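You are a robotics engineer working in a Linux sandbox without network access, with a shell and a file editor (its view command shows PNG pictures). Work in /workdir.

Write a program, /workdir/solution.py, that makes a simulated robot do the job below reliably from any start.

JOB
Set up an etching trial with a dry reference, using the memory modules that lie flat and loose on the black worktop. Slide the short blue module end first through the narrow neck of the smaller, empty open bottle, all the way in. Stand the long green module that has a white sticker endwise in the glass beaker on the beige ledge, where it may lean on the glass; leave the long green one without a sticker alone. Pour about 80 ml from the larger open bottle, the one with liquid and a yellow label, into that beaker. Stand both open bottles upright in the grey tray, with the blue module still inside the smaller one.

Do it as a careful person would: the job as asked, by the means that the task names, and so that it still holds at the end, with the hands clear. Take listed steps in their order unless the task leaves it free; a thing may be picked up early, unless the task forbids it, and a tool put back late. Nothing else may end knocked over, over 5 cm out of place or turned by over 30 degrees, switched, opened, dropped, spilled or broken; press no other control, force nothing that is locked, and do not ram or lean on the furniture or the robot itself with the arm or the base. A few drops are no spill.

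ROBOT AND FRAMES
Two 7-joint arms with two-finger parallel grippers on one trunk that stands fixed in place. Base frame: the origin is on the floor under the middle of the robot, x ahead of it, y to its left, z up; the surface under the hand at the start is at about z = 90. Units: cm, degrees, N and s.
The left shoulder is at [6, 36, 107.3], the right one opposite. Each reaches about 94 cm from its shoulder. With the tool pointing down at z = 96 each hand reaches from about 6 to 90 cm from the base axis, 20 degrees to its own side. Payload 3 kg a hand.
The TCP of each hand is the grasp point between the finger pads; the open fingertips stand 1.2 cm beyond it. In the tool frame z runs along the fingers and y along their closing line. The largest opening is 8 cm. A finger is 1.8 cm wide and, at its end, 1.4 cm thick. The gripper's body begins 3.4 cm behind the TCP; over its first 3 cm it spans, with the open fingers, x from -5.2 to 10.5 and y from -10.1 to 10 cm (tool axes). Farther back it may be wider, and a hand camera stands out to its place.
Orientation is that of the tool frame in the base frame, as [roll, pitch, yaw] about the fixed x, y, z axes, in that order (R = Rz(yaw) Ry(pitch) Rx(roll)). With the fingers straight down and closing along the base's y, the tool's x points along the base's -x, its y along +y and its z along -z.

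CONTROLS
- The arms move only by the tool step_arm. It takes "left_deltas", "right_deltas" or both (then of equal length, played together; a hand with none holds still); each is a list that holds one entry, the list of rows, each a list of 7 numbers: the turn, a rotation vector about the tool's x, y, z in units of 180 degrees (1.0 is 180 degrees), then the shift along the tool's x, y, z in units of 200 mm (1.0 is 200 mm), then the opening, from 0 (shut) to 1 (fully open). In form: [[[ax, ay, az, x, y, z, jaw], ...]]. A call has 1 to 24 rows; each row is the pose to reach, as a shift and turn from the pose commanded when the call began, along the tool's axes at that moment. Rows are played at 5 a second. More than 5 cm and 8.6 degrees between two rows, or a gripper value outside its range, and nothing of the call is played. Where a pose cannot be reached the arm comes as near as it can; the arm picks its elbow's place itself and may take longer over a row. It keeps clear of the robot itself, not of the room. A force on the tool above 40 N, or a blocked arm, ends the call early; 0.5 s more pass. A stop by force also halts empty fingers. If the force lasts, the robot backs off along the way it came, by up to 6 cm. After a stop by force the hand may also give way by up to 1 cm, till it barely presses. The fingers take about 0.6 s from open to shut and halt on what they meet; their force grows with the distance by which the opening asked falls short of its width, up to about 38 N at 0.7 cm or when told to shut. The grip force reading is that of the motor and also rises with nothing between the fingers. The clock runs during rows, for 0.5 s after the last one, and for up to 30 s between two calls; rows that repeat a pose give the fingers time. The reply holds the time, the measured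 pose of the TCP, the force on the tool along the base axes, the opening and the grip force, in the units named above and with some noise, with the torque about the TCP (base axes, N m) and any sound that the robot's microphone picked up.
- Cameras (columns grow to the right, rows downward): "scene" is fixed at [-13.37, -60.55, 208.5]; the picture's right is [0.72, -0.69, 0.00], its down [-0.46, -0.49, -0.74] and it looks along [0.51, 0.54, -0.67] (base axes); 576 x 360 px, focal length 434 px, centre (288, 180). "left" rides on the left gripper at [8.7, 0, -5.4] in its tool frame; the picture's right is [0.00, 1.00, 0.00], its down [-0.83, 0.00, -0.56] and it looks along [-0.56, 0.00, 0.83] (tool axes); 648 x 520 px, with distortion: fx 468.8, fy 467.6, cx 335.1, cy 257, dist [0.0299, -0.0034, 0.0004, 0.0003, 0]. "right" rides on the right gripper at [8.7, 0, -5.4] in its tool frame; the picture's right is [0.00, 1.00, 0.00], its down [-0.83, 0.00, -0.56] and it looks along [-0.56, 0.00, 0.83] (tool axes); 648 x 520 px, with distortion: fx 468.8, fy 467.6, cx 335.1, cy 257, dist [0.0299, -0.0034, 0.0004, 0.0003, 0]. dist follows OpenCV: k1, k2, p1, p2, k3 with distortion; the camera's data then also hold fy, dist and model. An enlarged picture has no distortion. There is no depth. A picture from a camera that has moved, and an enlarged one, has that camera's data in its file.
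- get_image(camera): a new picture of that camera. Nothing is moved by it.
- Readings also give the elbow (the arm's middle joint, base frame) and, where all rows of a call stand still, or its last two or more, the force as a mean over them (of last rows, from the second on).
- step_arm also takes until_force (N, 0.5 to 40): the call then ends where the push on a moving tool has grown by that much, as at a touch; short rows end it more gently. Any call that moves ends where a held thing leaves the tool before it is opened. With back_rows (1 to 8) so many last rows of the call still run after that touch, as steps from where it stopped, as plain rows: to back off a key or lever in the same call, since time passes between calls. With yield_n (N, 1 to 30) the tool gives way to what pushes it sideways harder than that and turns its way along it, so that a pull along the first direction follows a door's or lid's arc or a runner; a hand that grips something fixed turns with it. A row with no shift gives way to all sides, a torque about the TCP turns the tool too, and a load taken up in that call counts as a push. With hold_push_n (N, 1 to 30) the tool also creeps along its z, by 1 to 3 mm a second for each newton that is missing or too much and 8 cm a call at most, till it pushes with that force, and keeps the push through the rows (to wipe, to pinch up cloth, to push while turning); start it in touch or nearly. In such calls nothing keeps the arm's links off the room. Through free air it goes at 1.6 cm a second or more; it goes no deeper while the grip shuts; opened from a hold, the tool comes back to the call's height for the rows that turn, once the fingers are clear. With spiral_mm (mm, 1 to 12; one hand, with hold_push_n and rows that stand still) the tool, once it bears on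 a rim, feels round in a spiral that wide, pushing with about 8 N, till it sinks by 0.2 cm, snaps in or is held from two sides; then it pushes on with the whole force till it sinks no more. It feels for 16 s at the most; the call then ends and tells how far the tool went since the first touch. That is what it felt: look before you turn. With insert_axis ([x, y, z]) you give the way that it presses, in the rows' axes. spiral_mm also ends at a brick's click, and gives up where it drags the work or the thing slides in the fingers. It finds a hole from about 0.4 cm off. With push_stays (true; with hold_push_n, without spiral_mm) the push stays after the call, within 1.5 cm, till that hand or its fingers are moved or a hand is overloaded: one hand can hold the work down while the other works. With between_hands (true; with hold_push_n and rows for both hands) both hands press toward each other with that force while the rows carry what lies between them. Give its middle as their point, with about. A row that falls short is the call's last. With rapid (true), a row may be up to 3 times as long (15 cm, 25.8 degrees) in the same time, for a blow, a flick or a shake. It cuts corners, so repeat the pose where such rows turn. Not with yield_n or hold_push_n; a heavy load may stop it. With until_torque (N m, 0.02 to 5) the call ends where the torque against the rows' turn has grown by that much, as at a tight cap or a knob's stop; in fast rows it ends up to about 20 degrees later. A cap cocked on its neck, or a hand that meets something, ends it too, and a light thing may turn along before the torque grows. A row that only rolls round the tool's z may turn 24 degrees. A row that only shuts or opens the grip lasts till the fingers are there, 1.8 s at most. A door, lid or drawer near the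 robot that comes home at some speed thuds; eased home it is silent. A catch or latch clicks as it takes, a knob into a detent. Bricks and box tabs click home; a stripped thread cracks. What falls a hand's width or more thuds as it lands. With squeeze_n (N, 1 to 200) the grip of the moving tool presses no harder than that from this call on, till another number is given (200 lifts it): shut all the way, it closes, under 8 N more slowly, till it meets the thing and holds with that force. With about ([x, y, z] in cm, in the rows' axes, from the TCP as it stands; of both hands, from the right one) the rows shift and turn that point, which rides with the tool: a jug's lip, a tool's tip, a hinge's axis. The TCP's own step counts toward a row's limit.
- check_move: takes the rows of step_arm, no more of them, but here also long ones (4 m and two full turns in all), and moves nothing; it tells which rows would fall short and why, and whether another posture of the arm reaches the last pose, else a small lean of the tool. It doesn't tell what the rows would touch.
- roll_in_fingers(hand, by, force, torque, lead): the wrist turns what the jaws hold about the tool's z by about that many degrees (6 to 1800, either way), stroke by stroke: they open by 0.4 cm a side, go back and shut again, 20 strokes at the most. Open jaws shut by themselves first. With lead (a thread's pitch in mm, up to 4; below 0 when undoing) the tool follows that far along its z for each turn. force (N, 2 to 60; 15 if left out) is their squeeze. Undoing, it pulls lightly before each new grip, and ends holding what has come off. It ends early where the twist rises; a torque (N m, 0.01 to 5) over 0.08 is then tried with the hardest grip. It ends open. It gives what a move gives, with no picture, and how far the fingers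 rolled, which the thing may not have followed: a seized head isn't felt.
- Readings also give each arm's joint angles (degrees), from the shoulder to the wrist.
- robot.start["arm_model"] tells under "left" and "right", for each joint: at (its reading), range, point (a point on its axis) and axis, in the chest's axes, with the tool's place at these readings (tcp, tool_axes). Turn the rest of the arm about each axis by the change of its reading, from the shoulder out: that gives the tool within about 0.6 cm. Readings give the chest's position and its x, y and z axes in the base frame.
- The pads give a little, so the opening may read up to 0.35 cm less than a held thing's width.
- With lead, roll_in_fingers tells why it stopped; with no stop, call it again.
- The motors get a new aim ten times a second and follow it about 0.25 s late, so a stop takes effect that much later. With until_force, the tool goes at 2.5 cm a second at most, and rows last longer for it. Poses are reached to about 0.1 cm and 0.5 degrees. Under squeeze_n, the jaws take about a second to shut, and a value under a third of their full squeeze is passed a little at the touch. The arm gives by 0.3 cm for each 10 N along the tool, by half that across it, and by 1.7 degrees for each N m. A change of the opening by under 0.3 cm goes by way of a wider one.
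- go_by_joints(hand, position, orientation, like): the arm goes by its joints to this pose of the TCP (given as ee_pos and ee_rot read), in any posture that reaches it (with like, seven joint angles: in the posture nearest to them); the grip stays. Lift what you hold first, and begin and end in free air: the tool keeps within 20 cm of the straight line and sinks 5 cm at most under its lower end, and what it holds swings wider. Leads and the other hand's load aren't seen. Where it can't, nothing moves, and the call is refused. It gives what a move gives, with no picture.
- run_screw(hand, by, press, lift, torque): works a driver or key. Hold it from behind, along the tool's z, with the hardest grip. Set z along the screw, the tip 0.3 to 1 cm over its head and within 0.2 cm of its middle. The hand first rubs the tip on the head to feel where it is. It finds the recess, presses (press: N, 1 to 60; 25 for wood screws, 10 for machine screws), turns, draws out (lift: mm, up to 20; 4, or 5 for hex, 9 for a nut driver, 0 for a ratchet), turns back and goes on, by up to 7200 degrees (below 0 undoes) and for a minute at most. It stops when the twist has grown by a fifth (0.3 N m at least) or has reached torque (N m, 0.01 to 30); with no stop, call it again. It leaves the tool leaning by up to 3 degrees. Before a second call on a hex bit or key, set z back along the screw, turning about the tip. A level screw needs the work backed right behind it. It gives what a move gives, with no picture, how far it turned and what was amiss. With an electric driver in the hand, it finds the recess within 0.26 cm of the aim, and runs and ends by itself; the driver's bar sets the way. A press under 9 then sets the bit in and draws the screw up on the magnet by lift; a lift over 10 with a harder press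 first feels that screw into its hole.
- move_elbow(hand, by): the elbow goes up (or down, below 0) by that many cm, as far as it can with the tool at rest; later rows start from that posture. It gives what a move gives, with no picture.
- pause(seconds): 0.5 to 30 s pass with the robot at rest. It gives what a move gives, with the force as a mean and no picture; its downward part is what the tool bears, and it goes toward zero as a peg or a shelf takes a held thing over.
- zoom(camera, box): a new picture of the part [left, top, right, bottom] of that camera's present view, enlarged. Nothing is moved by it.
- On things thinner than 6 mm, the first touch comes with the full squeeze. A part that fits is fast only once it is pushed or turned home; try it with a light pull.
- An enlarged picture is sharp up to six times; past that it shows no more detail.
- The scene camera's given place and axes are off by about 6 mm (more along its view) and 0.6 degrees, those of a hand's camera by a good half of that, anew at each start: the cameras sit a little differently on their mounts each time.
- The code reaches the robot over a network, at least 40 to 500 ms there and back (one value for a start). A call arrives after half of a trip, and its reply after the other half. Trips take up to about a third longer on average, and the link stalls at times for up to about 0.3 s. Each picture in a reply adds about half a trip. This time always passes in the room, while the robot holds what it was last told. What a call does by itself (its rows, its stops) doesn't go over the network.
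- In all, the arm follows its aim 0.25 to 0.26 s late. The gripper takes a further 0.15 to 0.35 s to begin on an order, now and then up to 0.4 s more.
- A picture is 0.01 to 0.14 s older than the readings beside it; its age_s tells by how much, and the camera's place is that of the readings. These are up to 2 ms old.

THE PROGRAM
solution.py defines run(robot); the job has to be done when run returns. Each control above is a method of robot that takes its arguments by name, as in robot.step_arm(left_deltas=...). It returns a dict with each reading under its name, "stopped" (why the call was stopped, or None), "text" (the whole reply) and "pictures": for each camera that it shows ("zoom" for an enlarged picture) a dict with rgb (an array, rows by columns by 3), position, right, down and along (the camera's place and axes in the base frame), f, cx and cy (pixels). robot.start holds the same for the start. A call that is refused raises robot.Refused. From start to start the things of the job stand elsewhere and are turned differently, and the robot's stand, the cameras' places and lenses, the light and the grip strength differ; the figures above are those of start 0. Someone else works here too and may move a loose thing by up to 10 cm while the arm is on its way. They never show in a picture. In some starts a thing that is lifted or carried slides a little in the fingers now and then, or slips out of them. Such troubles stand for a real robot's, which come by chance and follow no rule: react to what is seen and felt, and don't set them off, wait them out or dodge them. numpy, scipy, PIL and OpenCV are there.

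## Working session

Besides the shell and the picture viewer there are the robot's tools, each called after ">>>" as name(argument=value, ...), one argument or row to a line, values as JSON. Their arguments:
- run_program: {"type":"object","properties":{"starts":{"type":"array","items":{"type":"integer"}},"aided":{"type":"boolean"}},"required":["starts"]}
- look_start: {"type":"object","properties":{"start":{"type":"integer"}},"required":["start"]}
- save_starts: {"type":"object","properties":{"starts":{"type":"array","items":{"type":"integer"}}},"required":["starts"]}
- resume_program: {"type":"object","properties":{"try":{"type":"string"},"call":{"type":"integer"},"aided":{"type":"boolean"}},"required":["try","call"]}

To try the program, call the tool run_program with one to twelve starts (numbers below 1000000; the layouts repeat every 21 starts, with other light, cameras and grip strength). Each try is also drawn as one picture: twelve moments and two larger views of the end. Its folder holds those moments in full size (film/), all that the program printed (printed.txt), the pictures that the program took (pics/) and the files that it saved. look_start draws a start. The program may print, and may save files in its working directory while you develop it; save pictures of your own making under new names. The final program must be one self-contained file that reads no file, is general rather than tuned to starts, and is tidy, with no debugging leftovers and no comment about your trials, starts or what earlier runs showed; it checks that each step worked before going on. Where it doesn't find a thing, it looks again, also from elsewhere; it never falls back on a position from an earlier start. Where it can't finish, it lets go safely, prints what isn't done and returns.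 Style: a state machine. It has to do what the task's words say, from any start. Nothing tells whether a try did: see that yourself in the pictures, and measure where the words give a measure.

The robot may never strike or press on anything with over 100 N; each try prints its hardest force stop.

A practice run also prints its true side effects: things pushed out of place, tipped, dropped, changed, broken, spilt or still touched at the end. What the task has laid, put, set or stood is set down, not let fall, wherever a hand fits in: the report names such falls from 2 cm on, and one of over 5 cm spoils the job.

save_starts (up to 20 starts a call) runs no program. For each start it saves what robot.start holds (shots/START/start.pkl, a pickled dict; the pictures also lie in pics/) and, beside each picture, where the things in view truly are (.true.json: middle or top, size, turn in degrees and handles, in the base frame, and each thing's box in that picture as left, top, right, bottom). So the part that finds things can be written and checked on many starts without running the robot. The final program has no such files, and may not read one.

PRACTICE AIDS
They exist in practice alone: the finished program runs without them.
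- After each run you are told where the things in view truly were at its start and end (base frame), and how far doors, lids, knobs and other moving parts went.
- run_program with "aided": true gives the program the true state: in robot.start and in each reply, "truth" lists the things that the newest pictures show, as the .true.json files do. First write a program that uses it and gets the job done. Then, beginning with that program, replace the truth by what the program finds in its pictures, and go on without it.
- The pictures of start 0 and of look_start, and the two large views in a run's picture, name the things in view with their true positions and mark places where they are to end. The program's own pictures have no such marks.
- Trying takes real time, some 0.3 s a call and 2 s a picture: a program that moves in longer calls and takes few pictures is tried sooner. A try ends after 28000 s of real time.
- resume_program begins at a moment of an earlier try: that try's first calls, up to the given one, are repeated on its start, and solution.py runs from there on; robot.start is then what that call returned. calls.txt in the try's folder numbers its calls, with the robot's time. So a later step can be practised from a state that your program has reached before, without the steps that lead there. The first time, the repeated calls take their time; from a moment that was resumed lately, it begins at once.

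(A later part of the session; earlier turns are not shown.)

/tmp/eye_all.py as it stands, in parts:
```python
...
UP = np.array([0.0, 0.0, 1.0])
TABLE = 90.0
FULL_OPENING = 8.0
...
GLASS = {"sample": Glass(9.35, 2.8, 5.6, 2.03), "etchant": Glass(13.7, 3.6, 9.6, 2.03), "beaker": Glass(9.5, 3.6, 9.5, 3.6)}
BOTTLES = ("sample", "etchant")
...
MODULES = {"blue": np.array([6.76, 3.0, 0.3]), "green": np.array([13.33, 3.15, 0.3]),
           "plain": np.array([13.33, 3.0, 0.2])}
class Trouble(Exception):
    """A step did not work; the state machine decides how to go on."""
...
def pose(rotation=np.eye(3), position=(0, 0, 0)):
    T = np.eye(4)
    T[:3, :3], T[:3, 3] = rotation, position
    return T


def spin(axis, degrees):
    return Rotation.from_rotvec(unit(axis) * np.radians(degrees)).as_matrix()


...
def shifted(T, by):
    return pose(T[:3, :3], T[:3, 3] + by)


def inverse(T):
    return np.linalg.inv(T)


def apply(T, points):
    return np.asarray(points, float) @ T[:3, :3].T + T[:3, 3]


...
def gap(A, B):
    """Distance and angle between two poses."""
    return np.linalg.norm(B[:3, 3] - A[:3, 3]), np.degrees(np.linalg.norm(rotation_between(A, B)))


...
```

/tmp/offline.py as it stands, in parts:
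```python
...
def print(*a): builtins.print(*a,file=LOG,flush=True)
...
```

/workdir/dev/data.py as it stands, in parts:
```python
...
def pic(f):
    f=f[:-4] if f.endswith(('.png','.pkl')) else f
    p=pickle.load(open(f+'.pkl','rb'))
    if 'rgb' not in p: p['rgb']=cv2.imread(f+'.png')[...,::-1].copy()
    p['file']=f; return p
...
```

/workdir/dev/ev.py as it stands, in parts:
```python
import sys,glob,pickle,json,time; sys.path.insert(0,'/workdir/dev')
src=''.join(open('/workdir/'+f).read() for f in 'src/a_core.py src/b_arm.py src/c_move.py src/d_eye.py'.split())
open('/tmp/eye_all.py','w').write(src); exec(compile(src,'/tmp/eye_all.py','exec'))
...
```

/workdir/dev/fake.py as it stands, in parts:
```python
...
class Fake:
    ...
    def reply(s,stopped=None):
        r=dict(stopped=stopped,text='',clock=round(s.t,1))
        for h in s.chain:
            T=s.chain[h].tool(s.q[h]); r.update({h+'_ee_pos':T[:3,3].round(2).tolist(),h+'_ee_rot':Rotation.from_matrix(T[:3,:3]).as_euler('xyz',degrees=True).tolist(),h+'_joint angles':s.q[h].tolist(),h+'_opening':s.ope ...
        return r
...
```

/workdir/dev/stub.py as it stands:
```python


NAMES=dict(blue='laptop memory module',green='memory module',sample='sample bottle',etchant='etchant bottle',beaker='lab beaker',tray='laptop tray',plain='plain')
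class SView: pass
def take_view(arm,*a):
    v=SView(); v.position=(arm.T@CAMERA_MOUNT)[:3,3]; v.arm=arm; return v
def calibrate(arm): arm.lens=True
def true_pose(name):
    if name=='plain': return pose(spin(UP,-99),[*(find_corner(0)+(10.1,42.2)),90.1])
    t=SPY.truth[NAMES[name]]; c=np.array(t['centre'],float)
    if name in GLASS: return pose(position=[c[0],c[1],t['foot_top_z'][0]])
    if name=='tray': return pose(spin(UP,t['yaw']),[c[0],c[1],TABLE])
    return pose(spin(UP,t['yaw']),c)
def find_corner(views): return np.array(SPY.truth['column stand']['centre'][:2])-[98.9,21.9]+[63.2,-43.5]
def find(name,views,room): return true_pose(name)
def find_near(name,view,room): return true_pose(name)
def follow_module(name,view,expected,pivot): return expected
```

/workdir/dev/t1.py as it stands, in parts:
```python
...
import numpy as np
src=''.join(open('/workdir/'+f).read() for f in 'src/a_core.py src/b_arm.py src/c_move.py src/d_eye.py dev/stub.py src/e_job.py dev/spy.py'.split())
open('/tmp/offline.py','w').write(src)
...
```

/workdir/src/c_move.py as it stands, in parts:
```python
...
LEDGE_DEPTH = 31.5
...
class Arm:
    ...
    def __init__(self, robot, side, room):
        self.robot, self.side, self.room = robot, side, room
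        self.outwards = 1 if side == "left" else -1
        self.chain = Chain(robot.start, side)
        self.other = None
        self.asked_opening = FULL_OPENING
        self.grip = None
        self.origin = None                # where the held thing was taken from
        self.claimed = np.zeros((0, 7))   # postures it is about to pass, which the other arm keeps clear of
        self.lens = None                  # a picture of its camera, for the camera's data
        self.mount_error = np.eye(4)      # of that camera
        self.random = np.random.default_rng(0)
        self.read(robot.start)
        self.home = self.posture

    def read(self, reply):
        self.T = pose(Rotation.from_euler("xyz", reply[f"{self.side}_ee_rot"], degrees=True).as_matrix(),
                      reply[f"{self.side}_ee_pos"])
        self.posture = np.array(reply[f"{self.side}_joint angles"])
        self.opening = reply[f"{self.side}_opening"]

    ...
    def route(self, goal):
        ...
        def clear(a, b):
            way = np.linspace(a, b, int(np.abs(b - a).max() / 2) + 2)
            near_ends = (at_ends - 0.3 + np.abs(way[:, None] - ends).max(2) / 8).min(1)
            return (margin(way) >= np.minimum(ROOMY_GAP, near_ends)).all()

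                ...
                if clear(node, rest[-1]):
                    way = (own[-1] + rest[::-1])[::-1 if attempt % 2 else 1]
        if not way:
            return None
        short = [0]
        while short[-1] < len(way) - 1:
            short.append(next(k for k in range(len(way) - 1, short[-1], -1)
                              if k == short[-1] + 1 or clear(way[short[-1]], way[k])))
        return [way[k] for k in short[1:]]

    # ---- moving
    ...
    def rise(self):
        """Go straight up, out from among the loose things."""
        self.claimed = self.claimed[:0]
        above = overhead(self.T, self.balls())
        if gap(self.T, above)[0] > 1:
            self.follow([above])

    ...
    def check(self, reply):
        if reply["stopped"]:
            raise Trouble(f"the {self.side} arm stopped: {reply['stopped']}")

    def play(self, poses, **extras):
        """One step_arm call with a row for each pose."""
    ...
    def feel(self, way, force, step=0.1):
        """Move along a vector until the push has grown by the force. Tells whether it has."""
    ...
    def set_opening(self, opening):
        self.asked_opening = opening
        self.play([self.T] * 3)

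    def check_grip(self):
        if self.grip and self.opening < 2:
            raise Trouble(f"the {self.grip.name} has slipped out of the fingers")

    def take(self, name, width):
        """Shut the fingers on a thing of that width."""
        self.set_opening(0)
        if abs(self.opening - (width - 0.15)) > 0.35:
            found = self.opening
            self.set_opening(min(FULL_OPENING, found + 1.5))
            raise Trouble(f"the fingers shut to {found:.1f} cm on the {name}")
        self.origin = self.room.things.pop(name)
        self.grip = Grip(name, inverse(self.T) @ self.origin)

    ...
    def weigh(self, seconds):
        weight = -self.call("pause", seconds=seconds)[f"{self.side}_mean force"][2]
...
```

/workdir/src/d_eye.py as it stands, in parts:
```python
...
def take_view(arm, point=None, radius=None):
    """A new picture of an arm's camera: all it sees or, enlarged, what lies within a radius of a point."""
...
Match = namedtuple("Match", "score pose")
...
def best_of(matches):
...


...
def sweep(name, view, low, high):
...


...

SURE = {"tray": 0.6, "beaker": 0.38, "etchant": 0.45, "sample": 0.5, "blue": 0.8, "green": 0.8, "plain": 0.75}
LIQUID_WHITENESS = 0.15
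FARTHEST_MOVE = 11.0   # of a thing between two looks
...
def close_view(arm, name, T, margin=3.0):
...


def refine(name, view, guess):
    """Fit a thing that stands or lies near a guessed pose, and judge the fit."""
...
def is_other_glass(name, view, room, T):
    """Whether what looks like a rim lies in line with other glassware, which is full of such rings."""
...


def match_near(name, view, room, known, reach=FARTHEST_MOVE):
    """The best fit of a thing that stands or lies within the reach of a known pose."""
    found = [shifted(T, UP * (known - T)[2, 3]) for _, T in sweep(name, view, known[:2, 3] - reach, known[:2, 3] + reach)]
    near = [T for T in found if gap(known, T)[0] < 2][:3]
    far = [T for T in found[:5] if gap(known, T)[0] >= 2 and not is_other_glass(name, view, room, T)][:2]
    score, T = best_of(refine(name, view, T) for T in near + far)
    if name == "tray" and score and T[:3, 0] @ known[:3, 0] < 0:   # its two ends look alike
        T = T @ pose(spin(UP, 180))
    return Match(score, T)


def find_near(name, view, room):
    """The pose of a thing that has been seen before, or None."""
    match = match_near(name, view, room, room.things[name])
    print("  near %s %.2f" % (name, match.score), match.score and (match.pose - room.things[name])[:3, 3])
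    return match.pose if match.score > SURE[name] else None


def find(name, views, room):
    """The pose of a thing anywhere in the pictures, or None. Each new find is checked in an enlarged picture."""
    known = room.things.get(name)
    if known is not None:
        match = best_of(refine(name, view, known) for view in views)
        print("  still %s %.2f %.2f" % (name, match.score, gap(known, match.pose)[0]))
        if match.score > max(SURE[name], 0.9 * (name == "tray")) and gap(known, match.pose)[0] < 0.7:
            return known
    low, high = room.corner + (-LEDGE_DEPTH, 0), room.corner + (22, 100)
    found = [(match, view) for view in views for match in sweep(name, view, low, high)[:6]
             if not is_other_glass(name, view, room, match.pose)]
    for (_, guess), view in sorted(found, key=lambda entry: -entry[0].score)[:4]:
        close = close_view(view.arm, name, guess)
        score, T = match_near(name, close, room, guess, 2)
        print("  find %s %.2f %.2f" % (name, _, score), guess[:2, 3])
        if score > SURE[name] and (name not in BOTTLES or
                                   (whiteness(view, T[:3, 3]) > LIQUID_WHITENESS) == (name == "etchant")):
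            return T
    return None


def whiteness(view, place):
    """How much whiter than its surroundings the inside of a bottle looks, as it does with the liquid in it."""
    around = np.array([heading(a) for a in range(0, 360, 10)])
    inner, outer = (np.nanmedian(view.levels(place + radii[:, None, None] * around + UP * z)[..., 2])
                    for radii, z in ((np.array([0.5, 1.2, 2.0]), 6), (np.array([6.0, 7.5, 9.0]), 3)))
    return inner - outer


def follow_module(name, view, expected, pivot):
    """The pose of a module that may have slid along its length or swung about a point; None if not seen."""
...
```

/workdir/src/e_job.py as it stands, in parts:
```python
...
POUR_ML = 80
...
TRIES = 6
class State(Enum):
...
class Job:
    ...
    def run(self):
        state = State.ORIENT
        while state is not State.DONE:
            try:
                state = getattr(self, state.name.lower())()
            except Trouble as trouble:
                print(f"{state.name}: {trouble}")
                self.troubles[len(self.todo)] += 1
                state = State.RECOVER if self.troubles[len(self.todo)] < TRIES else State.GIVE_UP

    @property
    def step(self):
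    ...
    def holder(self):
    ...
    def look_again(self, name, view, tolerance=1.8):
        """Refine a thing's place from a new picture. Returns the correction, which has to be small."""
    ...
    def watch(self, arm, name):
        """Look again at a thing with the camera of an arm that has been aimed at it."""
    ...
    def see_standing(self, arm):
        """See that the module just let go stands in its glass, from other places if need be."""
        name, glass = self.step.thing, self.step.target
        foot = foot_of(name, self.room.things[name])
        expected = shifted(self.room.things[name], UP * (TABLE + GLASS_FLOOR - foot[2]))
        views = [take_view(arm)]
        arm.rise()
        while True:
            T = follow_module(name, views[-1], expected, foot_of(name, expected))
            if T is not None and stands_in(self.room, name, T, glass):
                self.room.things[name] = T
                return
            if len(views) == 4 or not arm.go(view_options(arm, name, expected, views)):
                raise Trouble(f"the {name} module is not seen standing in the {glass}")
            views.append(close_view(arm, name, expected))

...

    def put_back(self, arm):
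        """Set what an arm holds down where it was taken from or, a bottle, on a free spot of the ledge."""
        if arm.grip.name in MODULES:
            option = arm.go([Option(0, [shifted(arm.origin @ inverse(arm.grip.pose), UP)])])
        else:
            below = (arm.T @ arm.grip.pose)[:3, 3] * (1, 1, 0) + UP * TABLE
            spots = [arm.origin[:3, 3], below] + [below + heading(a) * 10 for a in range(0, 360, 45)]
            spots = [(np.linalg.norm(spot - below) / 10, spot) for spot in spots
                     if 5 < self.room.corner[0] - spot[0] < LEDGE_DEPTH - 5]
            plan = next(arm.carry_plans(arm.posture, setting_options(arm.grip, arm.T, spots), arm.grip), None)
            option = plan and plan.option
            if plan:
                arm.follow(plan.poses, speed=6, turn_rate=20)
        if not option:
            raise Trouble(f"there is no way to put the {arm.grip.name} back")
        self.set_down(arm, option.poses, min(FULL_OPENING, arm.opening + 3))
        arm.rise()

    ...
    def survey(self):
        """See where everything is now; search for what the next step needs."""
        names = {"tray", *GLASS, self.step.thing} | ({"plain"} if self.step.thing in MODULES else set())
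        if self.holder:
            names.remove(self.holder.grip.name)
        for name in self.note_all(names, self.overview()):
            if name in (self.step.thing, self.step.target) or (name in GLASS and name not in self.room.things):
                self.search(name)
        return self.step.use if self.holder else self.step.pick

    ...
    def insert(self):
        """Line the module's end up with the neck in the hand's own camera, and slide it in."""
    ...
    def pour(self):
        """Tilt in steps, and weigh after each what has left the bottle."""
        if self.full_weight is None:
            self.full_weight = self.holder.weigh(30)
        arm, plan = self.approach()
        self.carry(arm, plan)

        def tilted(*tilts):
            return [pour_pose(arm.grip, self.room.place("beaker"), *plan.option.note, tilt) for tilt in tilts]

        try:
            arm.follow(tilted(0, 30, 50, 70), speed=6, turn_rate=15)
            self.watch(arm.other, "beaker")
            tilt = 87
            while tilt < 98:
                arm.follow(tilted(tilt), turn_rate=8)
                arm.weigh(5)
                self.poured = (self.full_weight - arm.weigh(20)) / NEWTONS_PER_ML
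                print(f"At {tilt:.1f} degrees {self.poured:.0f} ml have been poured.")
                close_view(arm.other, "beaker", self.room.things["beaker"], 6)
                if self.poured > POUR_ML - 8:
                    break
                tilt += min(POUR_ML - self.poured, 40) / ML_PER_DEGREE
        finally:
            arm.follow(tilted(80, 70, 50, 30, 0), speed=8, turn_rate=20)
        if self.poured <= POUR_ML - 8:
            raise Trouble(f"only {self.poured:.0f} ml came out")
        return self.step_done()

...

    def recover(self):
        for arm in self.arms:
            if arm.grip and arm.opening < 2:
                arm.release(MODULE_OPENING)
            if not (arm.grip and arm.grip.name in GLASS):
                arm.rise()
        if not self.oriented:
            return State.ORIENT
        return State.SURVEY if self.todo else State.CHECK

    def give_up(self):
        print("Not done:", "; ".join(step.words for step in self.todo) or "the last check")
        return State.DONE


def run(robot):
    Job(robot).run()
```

View /workdir/viz/a.png

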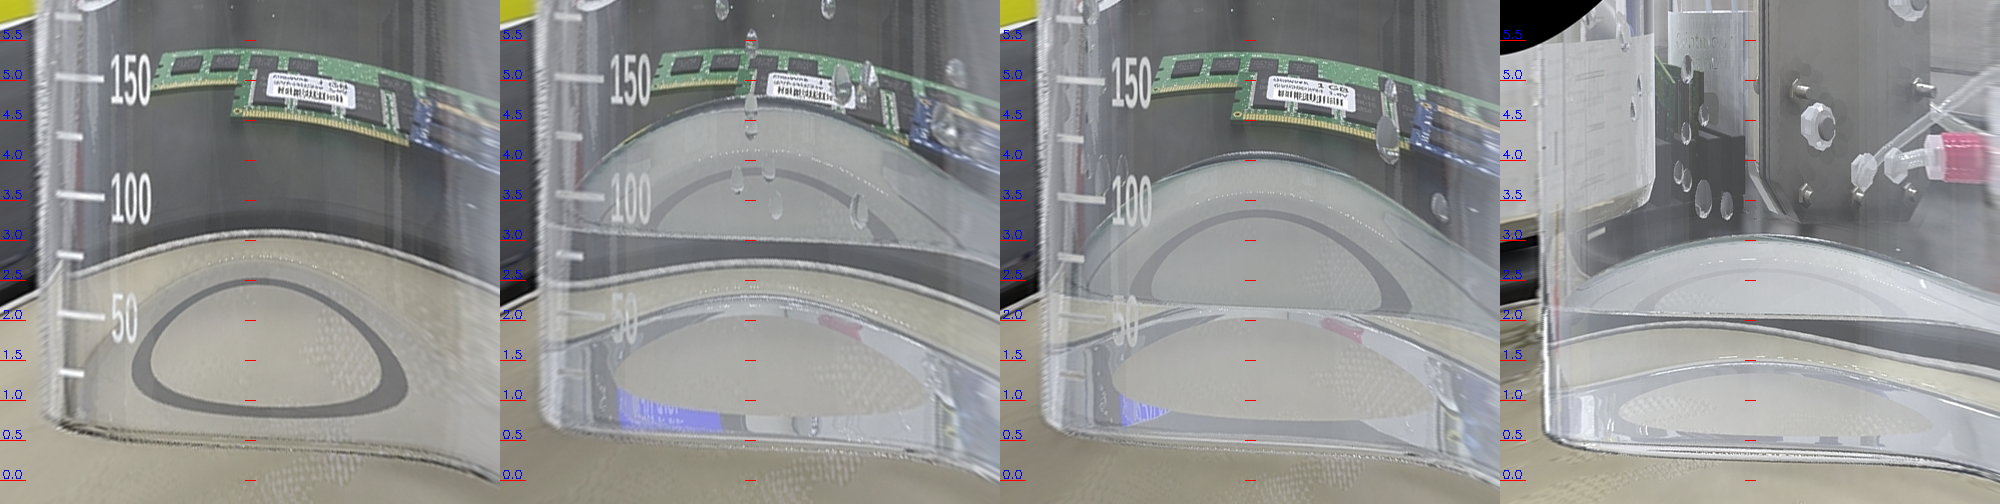

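```bash
cd /workdir; python - <<'E'
f='src/d_eye.py'; s=open(f).read()
s=s.replace('''SURE = {"tray": 0.6, "beaker": 0.38, "etchant": 0.45, "sample": 0.5, "blue": 0.8, "green": 0.8, "plain": 0.75}''',
'''SURE = {"tray": 0.62, "beaker": 0.42, "etchant": 0.45, "sample": 0.42, "blue": 0.8, "green": 0.8, "plain": 0.75}
SURER = 0.1            # what a match has to have more where the thing was not expected''')
a=s.index("def match_near("); b=s.index("def whiteness(")
s=s[:a]+'''def match_near(name, view, room, known, reach=FARTHEST_MOVE):
    """The best fit of a thing that stands or lies within the reach of a known pose."""
    found = [shifted(T, UP * (known - T)[2, 3]) for _, T in sweep(name, view, known[:2, 3] - reach, known[:2, 3] + reach)]
    near = [T for T in found if gap(known, T)[0] < 2][:3]
    far = [T for T in found[:6] if gap(known, T)[0] >= 2 and not is_other_glass(name, view, room, T)][:3]
    score, T = best_of(refine(name, view, T) for T in [known] + near + far)
    if name == "tray" and T[:3, 0] @ known[:3, 0] < 0:   # its two ends look alike
        T = T @ pose(spin(UP, 180))
    return Match(score, T)


def find_near(name, view, room):
    """The pose of a thing that has been seen before, or None."""
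    known = room.things[name]
    score, T = match_near(name, view, room, known)
    print("  near %s %.2f" % (name, score), (T - known)[:3, 3])
    return T if score > SURE[name] + SURER * (gap(known, T)[0] > 1) else None


def find(name, views, room):
    """The pose of a thing anywhere in the pictures, or None. Each new find is checked in an enlarged picture."""
    known = room.things.get(name)
    if known is not None:
        score, T = best_of(match_near(name, view, room, known) for view in views)
        print("  still %s %.2f %.2f" % (name, score, T is not None and gap(known, T)[0]))
        if score > SURE[name] + SURER and gap(known, T)[0] < 0.7 and gap(known, T)[1] < 4:
            return known
    low, high = room.corner + (-LEDGE_DEPTH, 0), room.corner + (22, 100)
    found = [(refine(name, view, T), view) for view in views for _, T in sweep(name, view, low, high)[:12]
             if not is_other_glass(name, view, room, T)]
    for (likeness, guess), view in sorted(found, key=lambda entry: -entry[0].score)[:3]:
        if likeness > 0.8 * SURE[name]:
            score, T = match_near(name, close_view(view.arm, name, guess), room, guess, 2)
            print("  find %s %.2f %.2f" % (name, likeness, score), guess[:2, 3])
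            if score > SURE[name] + SURER and (name not in BOTTLES or
                                               (whiteness(view, T[:3, 3]) > LIQUID_WHITENESS) == (name == "etchant")):
                return T
    return None


'''+s[b:]
open(f,'w').write(s)

f='src/c_move.py'; s=open(f).read()
s=s.replace('''        return [way[k] for k in short[1:]]
''','''        way = [way[k] for k in short]
        for share, k in product((0.6, 0.4, 0.25), range(1, len(way) - 1)):
            node = way[k] + share * ((way[k - 1] + way[k + 1]) / 2 - way[k])
            if clear(way[k - 1], node) and clear(node, way[k + 1]):
                way[k] = node
        return way[1:]
''')
s=s.replace('''    def check_grip(self):
        if self.grip and self.opening < 2:
            raise Trouble(f"the {self.grip.name} has slipped out of the fingers")
''','''    def has_lost_grip(self):
        return self.grip is not None and self.opening < self.held_opening - 0.7

    def check_grip(self):
        if self.has_lost_grip():
            raise Trouble(f"the {self.grip.name} has slipped out of the fingers")
''')
s=s.replace('''        self.origin = self.room.things.pop(name)
''','''        self.origin, self.held_opening = self.room.things.pop(name), self.opening
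''')
s=s.replace('''        self.origin = None                # where the held thing was taken from
''','''        self.origin = None                # where the held thing was taken from
        self.held_opening = 0.0           # and how wide the fingers stood on it then
''')
s=s.replace('''            raise Trouble(f"the {self.side} arm stopped: {reply['stopped']}")
''','''            raise Trouble(f"the {self.side} arm stopped: {reply['stopped']}")
        self.check_grip()
''')
open(f,'w').write(s)

f='src/e_job.py'; s=open(f).read()
s=s.replace('''            T = follow_module(name, views[-1], expected, foot_of(name, expected))''','''            T = follow_module(name, views[-1], expected, 1.45 * expected[:3, 3] - 0.45 * foot_of(name, expected))''')
s=s.replace('''({"plain"} if self.step.thing in MODULES else set())''','''({"plain"} if self.step.thing == "green" else set())''')
s=s.replace('''                state = State.RECOVER if self.troubles[len(self.todo)] < TRIES else State.GIVE_UP
''','''                state = State.RECOVER if self.troubles[len(self.todo)] <= TRIES else State.GIVE_UP
''')
s=s.replace('''            self.full_weight = self.holder.weigh(30)''','''            self.full_weight = np.mean([self.holder.weigh(30) for _ in range(2)])''')
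s=s.replace('''            tilt = 87
''','''            tilt = 86.5
''').replace("arm.weigh(20)","arm.weigh(30)").replace("POUR_ML - 8","POUR_ML - 6").replace("min(POUR_ML - self.poured, 40)","min(POUR_ML - self.poured, 45)")
s=s.replace('''        arm.rise()
        self.watch(arm.other, name)
''','''        arm.rise()
        self.look_again(name, take_view(arm))
''')
a=s.index("    def recover(self):"); b=s.index("def run(robot):")
s=s[:a]+'''    def recover(self):
        """Open a hand that has lost its load, get the hands up, and look anew."""
        for arm in self.arms:
            if arm.has_lost_grip():
                self.let_go(arm)
            if not (arm.grip and arm.grip.name in GLASS):
                arm.rise()
        if self.troubles[len(self.todo)] >= TRIES:
            return State.GIVE_UP
        if not self.oriented:
            return State.ORIENT
        return State.SURVEY if self.todo else State.CHECK

    def give_up(self):
        try:
            if self.holder:
                self.put_back(self.holder)
        except Trouble as trouble:
            print(f"The hand could not be emptied: {trouble}")
        print("Not done:", "; ".join(step.words for step in self.todo) or "the last check")
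        return State.DONE


'''+s[b:]
s=s.replace('''    def put_back(self, arm):''','''    def let_go(self, arm):
        """Open the fingers that a thing has slipped from; it is expected below them."""
        name, T = arm.grip.name, arm.T @ arm.grip.pose
        arm.grip = None
        if arm.opening > 2:   # a bottle that has slid down may hang by its neck
            arm.feel(UP * (TABLE - T[2, 3]), 2.5)
        arm.set_opening(FULL_OPENING)
        self.room.things[name] = pose(arm.origin[:3, :3], (*T[:2, 3], arm.origin[2, 3]))

    def put_back(self, arm):''')
open(f,'w').write(s)
f='dev/stub.py'; s=open(f).read()
s=s.replace("def follow_module(name,view,expected,pivot): return expected","""def follow_module(name,view,expected,pivot):
    if name=='green' and not view.arm.grip:
        up=expected[:3,3]-foot_of(name,expected); R=pose(spin(np.cross(UP,up),8)); A=pose(position=pivot)
        return shifted(A@R@inverse(A)@expected,-UP*0.55)
    return expected""")
open(f,'w').write(s)
E
cat > /tmp/r2.py <<'E'
import sys; sys.path.insert(0,'dev')
from ev import *
def foot_of(name, module): return min(apply(module, np.array([(1, 0, 0), (-1, 0, 0)]) * MODULES[name] / 2), key=lambda end: end[2])
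for run in ('015_start108','015_start105','015_start110'):
  for name,st in (('green','stand'),('blue','insert')):
    p=pic([f for f in sorted(glob.glob(f'runs/{run}/v/*_{st}_?.pkl'))][-1]); v=view(p); E=p['things'][name]
    E=shifted(E,UP*(90.4-foot_of(name,E)[2])); T=follow_module(name,v,E,1.45*E[:3,3]-.45*foot_of(name,E)); print(run,name,T[:3,3],p['truth'][NAMES[name]]['centre'],np.degrees(np.arcsin(abs(T[2,0]))),p['truth'][NAMES[name]]['tilt'])
E
python /tmp/r2.py
```

```text
  module 0.73 [0.63 0.07 0.75] [  2.22 -13.08  -2.34]
015_start108 green [42.62 -3.07 96.33] [42.7, -3.2, 96.3] 56.95429653852441 60
  module 0.80 [ 0.14 -0.19  0.17] [ -0.21 -28.52  -1.09]
015_start108 blue [ 42.66 -26.91  93.64] [42.7, -27.1, 93.9] 60.92912002738661 91
  module 0.97 [0.47 0.29 0.26] [-1.77 -8.88  1.8 ]
015_start105 green [59.1   2.86 96.31] [59.2, 2.8, 96.3] 60.874196947677255 61
  module 0.83 [-0.13 -0.27 -0.19] [ -0.38 -16.94  -1.2 ]
015_start105 blue [ 60.34 -25.35  93.91] [60.4, -25.5, 93.8] 73.92800916354034 87
  module 0.98 [0.46 0.14 0.15] [-1.75 -8.97  2.01]
015_start110 green [50.53  7.48 96.29] [50.7, 7.4, 96.3] 61.12830558967371 60
  module 0.85 [ 0.58  0.02 -0.05] [ -0.75 -16.85   0.56]
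015_start110 blue [ 37.6  -15.77  93.2 ] [37.6, -15.8, 93.8] 73.20197380121061 90
```

```bash
cd /workdir && ls && wc -l src/*.py && cat dev/build.sh && cat src/a_core.py
```

```text
dev
old
pics
runs
shots
solution.py
src
start0
viz
  116 src/a_core.py
  124 src/b_arm.py
  380 src/c_move.py
  460 src/d_eye.py
  581 src/e_job.py
 1661 total
#!/bin/sh
# usage: build.sh stub|dev|final
cd /workdir
case $1 in
stub) cat src/a_core.py src/b_arm.py src/c_move.py src/d_eye.py dev/stub.py src/e_job.py dev/spy.py > solution.py;;
dev) cat src/a_core.py src/b_arm.py src/c_move.py src/d_eye.py src/e_job.py dev/spy.py > solution.py;;
final) cat src/a_core.py src/b_arm.py src/c_move.py src/d_eye.py src/e_job.py > solution.py;;
esac
python -c "import ast;ast.parse(open('solution.py').read())"; wc -l solution.py
"""Set up an etching trial: two memory modules, a measured pour, two bottles into the tray.

Units are cm and degrees. Poses are 4 x 4 matrices in the robot's base frame.
"""
from collections import Counter, namedtuple
from enum import Enum, auto
from functools import reduce
from itertools import islice, product

import cv2
import numpy as np
from scipy import ndimage
from scipy.spatial.distance import cdist
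from scipy.spatial.transform import Rotation

UP = np.array([0.0, 0.0, 1.0])
TABLE = 90.0
FULL_OPENING = 8.0
FINGER_TIP, FINGER_HALF_WIDTH = 1.2, 0.9

# Glassware: overall height and radius, and the height of the shoulder and radius of the neck.
Glass = namedtuple("Glass", "height radius shoulder neck")
GLASS = {"sample": Glass(9.35, 2.8, 5.6, 2.03), "etchant": Glass(13.7, 3.6, 9.6, 2.03), "beaker": Glass(9.5, 3.6, 9.5, 3.6)}
BOTTLES = ("sample", "etchant")
GLASS_FLOOR = 0.4
TRAY = np.array([19.5, 12.9, 3.2])
MODULES = {"blue": np.array([6.76, 3.0, 0.3]), "green": np.array([13.33, 3.15, 0.3]),
           "plain": np.array([13.33, 3.0, 0.2])}


class Trouble(Exception):
    """A step did not work; the state machine decides how to go on."""


# ---------------------------------------------------------------- geometry

def unit(v):
    return np.asarray(v, float) / np.linalg.norm(v)


def heading(degrees):
    return np.array([np.cos(np.radians(degrees)), np.sin(np.radians(degrees)), 0.0])


def bearing(v):
    return np.degrees(np.arctan2(v[1], v[0]))


def slope(towards, degrees):
    """The unit vector that rises by that angle over a heading."""
    return heading(towards) * np.cos(np.radians(degrees)) + UP * np.sin(np.radians(degrees))


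def wrap(degrees):
    return (degrees + 180) % 360 - 180


def pose(rotation=np.eye(3), position=(0, 0, 0)):
    T = np.eye(4)
    T[:3, :3], T[:3, 3] = rotation, position
    return T


def spin(axis, degrees):
    return Rotation.from_rotvec(unit(axis) * np.radians(degrees)).as_matrix()


def axes(z, x_hint):
    y = unit(np.cross(z, x_hint))
    return np.column_stack([np.cross(y, unit(z)), y, unit(z)])


def shifted(T, by):
    return pose(T[:3, :3], T[:3, 3] + by)


def inverse(T):
    return np.linalg.inv(T)


def apply(T, points):
    return np.asarray(points, float) @ T[:3, :3].T + T[:3, 3]


def rotation_between(A, B):
    return Rotation.from_matrix(B[:3, :3] @ A[:3, :3].T).as_rotvec()


def gap(A, B):
    """Distance and angle between two poses."""
    return np.linalg.norm(B[:3, 3] - A[:3, 3]), np.degrees(np.linalg.norm(rotation_between(A, B)))


def blend(A, B, share):
    turned = Rotation.from_rotvec(rotation_between(A, B) * share).as_matrix()
    return pose(turned @ A[:3, :3], A[:3, 3] + share * (B[:3, 3] - A[:3, 3]))


def densify(poses, step, turn):
    """The path through the poses in steps of at most that length and angle."""
    path = [poses[0]]
    for A, B in zip(poses, poses[1:]):
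        count = int(np.ceil(max(np.divide(gap(A, B), (step, turn)).max(), 1e-6)))
        path += [blend(A, B, k / count) for k in range(1, count + 1)]
    return path


def axis_turns(axis, radians):
    """Rotation matrices about a coordinate axis, one for each angle."""
    i, j = (axis + 1) % 3, (axis + 2) % 3
    R = np.zeros(np.shape(radians) + (3, 3))
    R[..., axis, axis] = 1
    R[..., i, i] = R[..., j, j] = np.cos(radians)
    R[..., j, i] = np.sin(radians)
    R[..., i, j] = -R[..., j, i]
    return R
```

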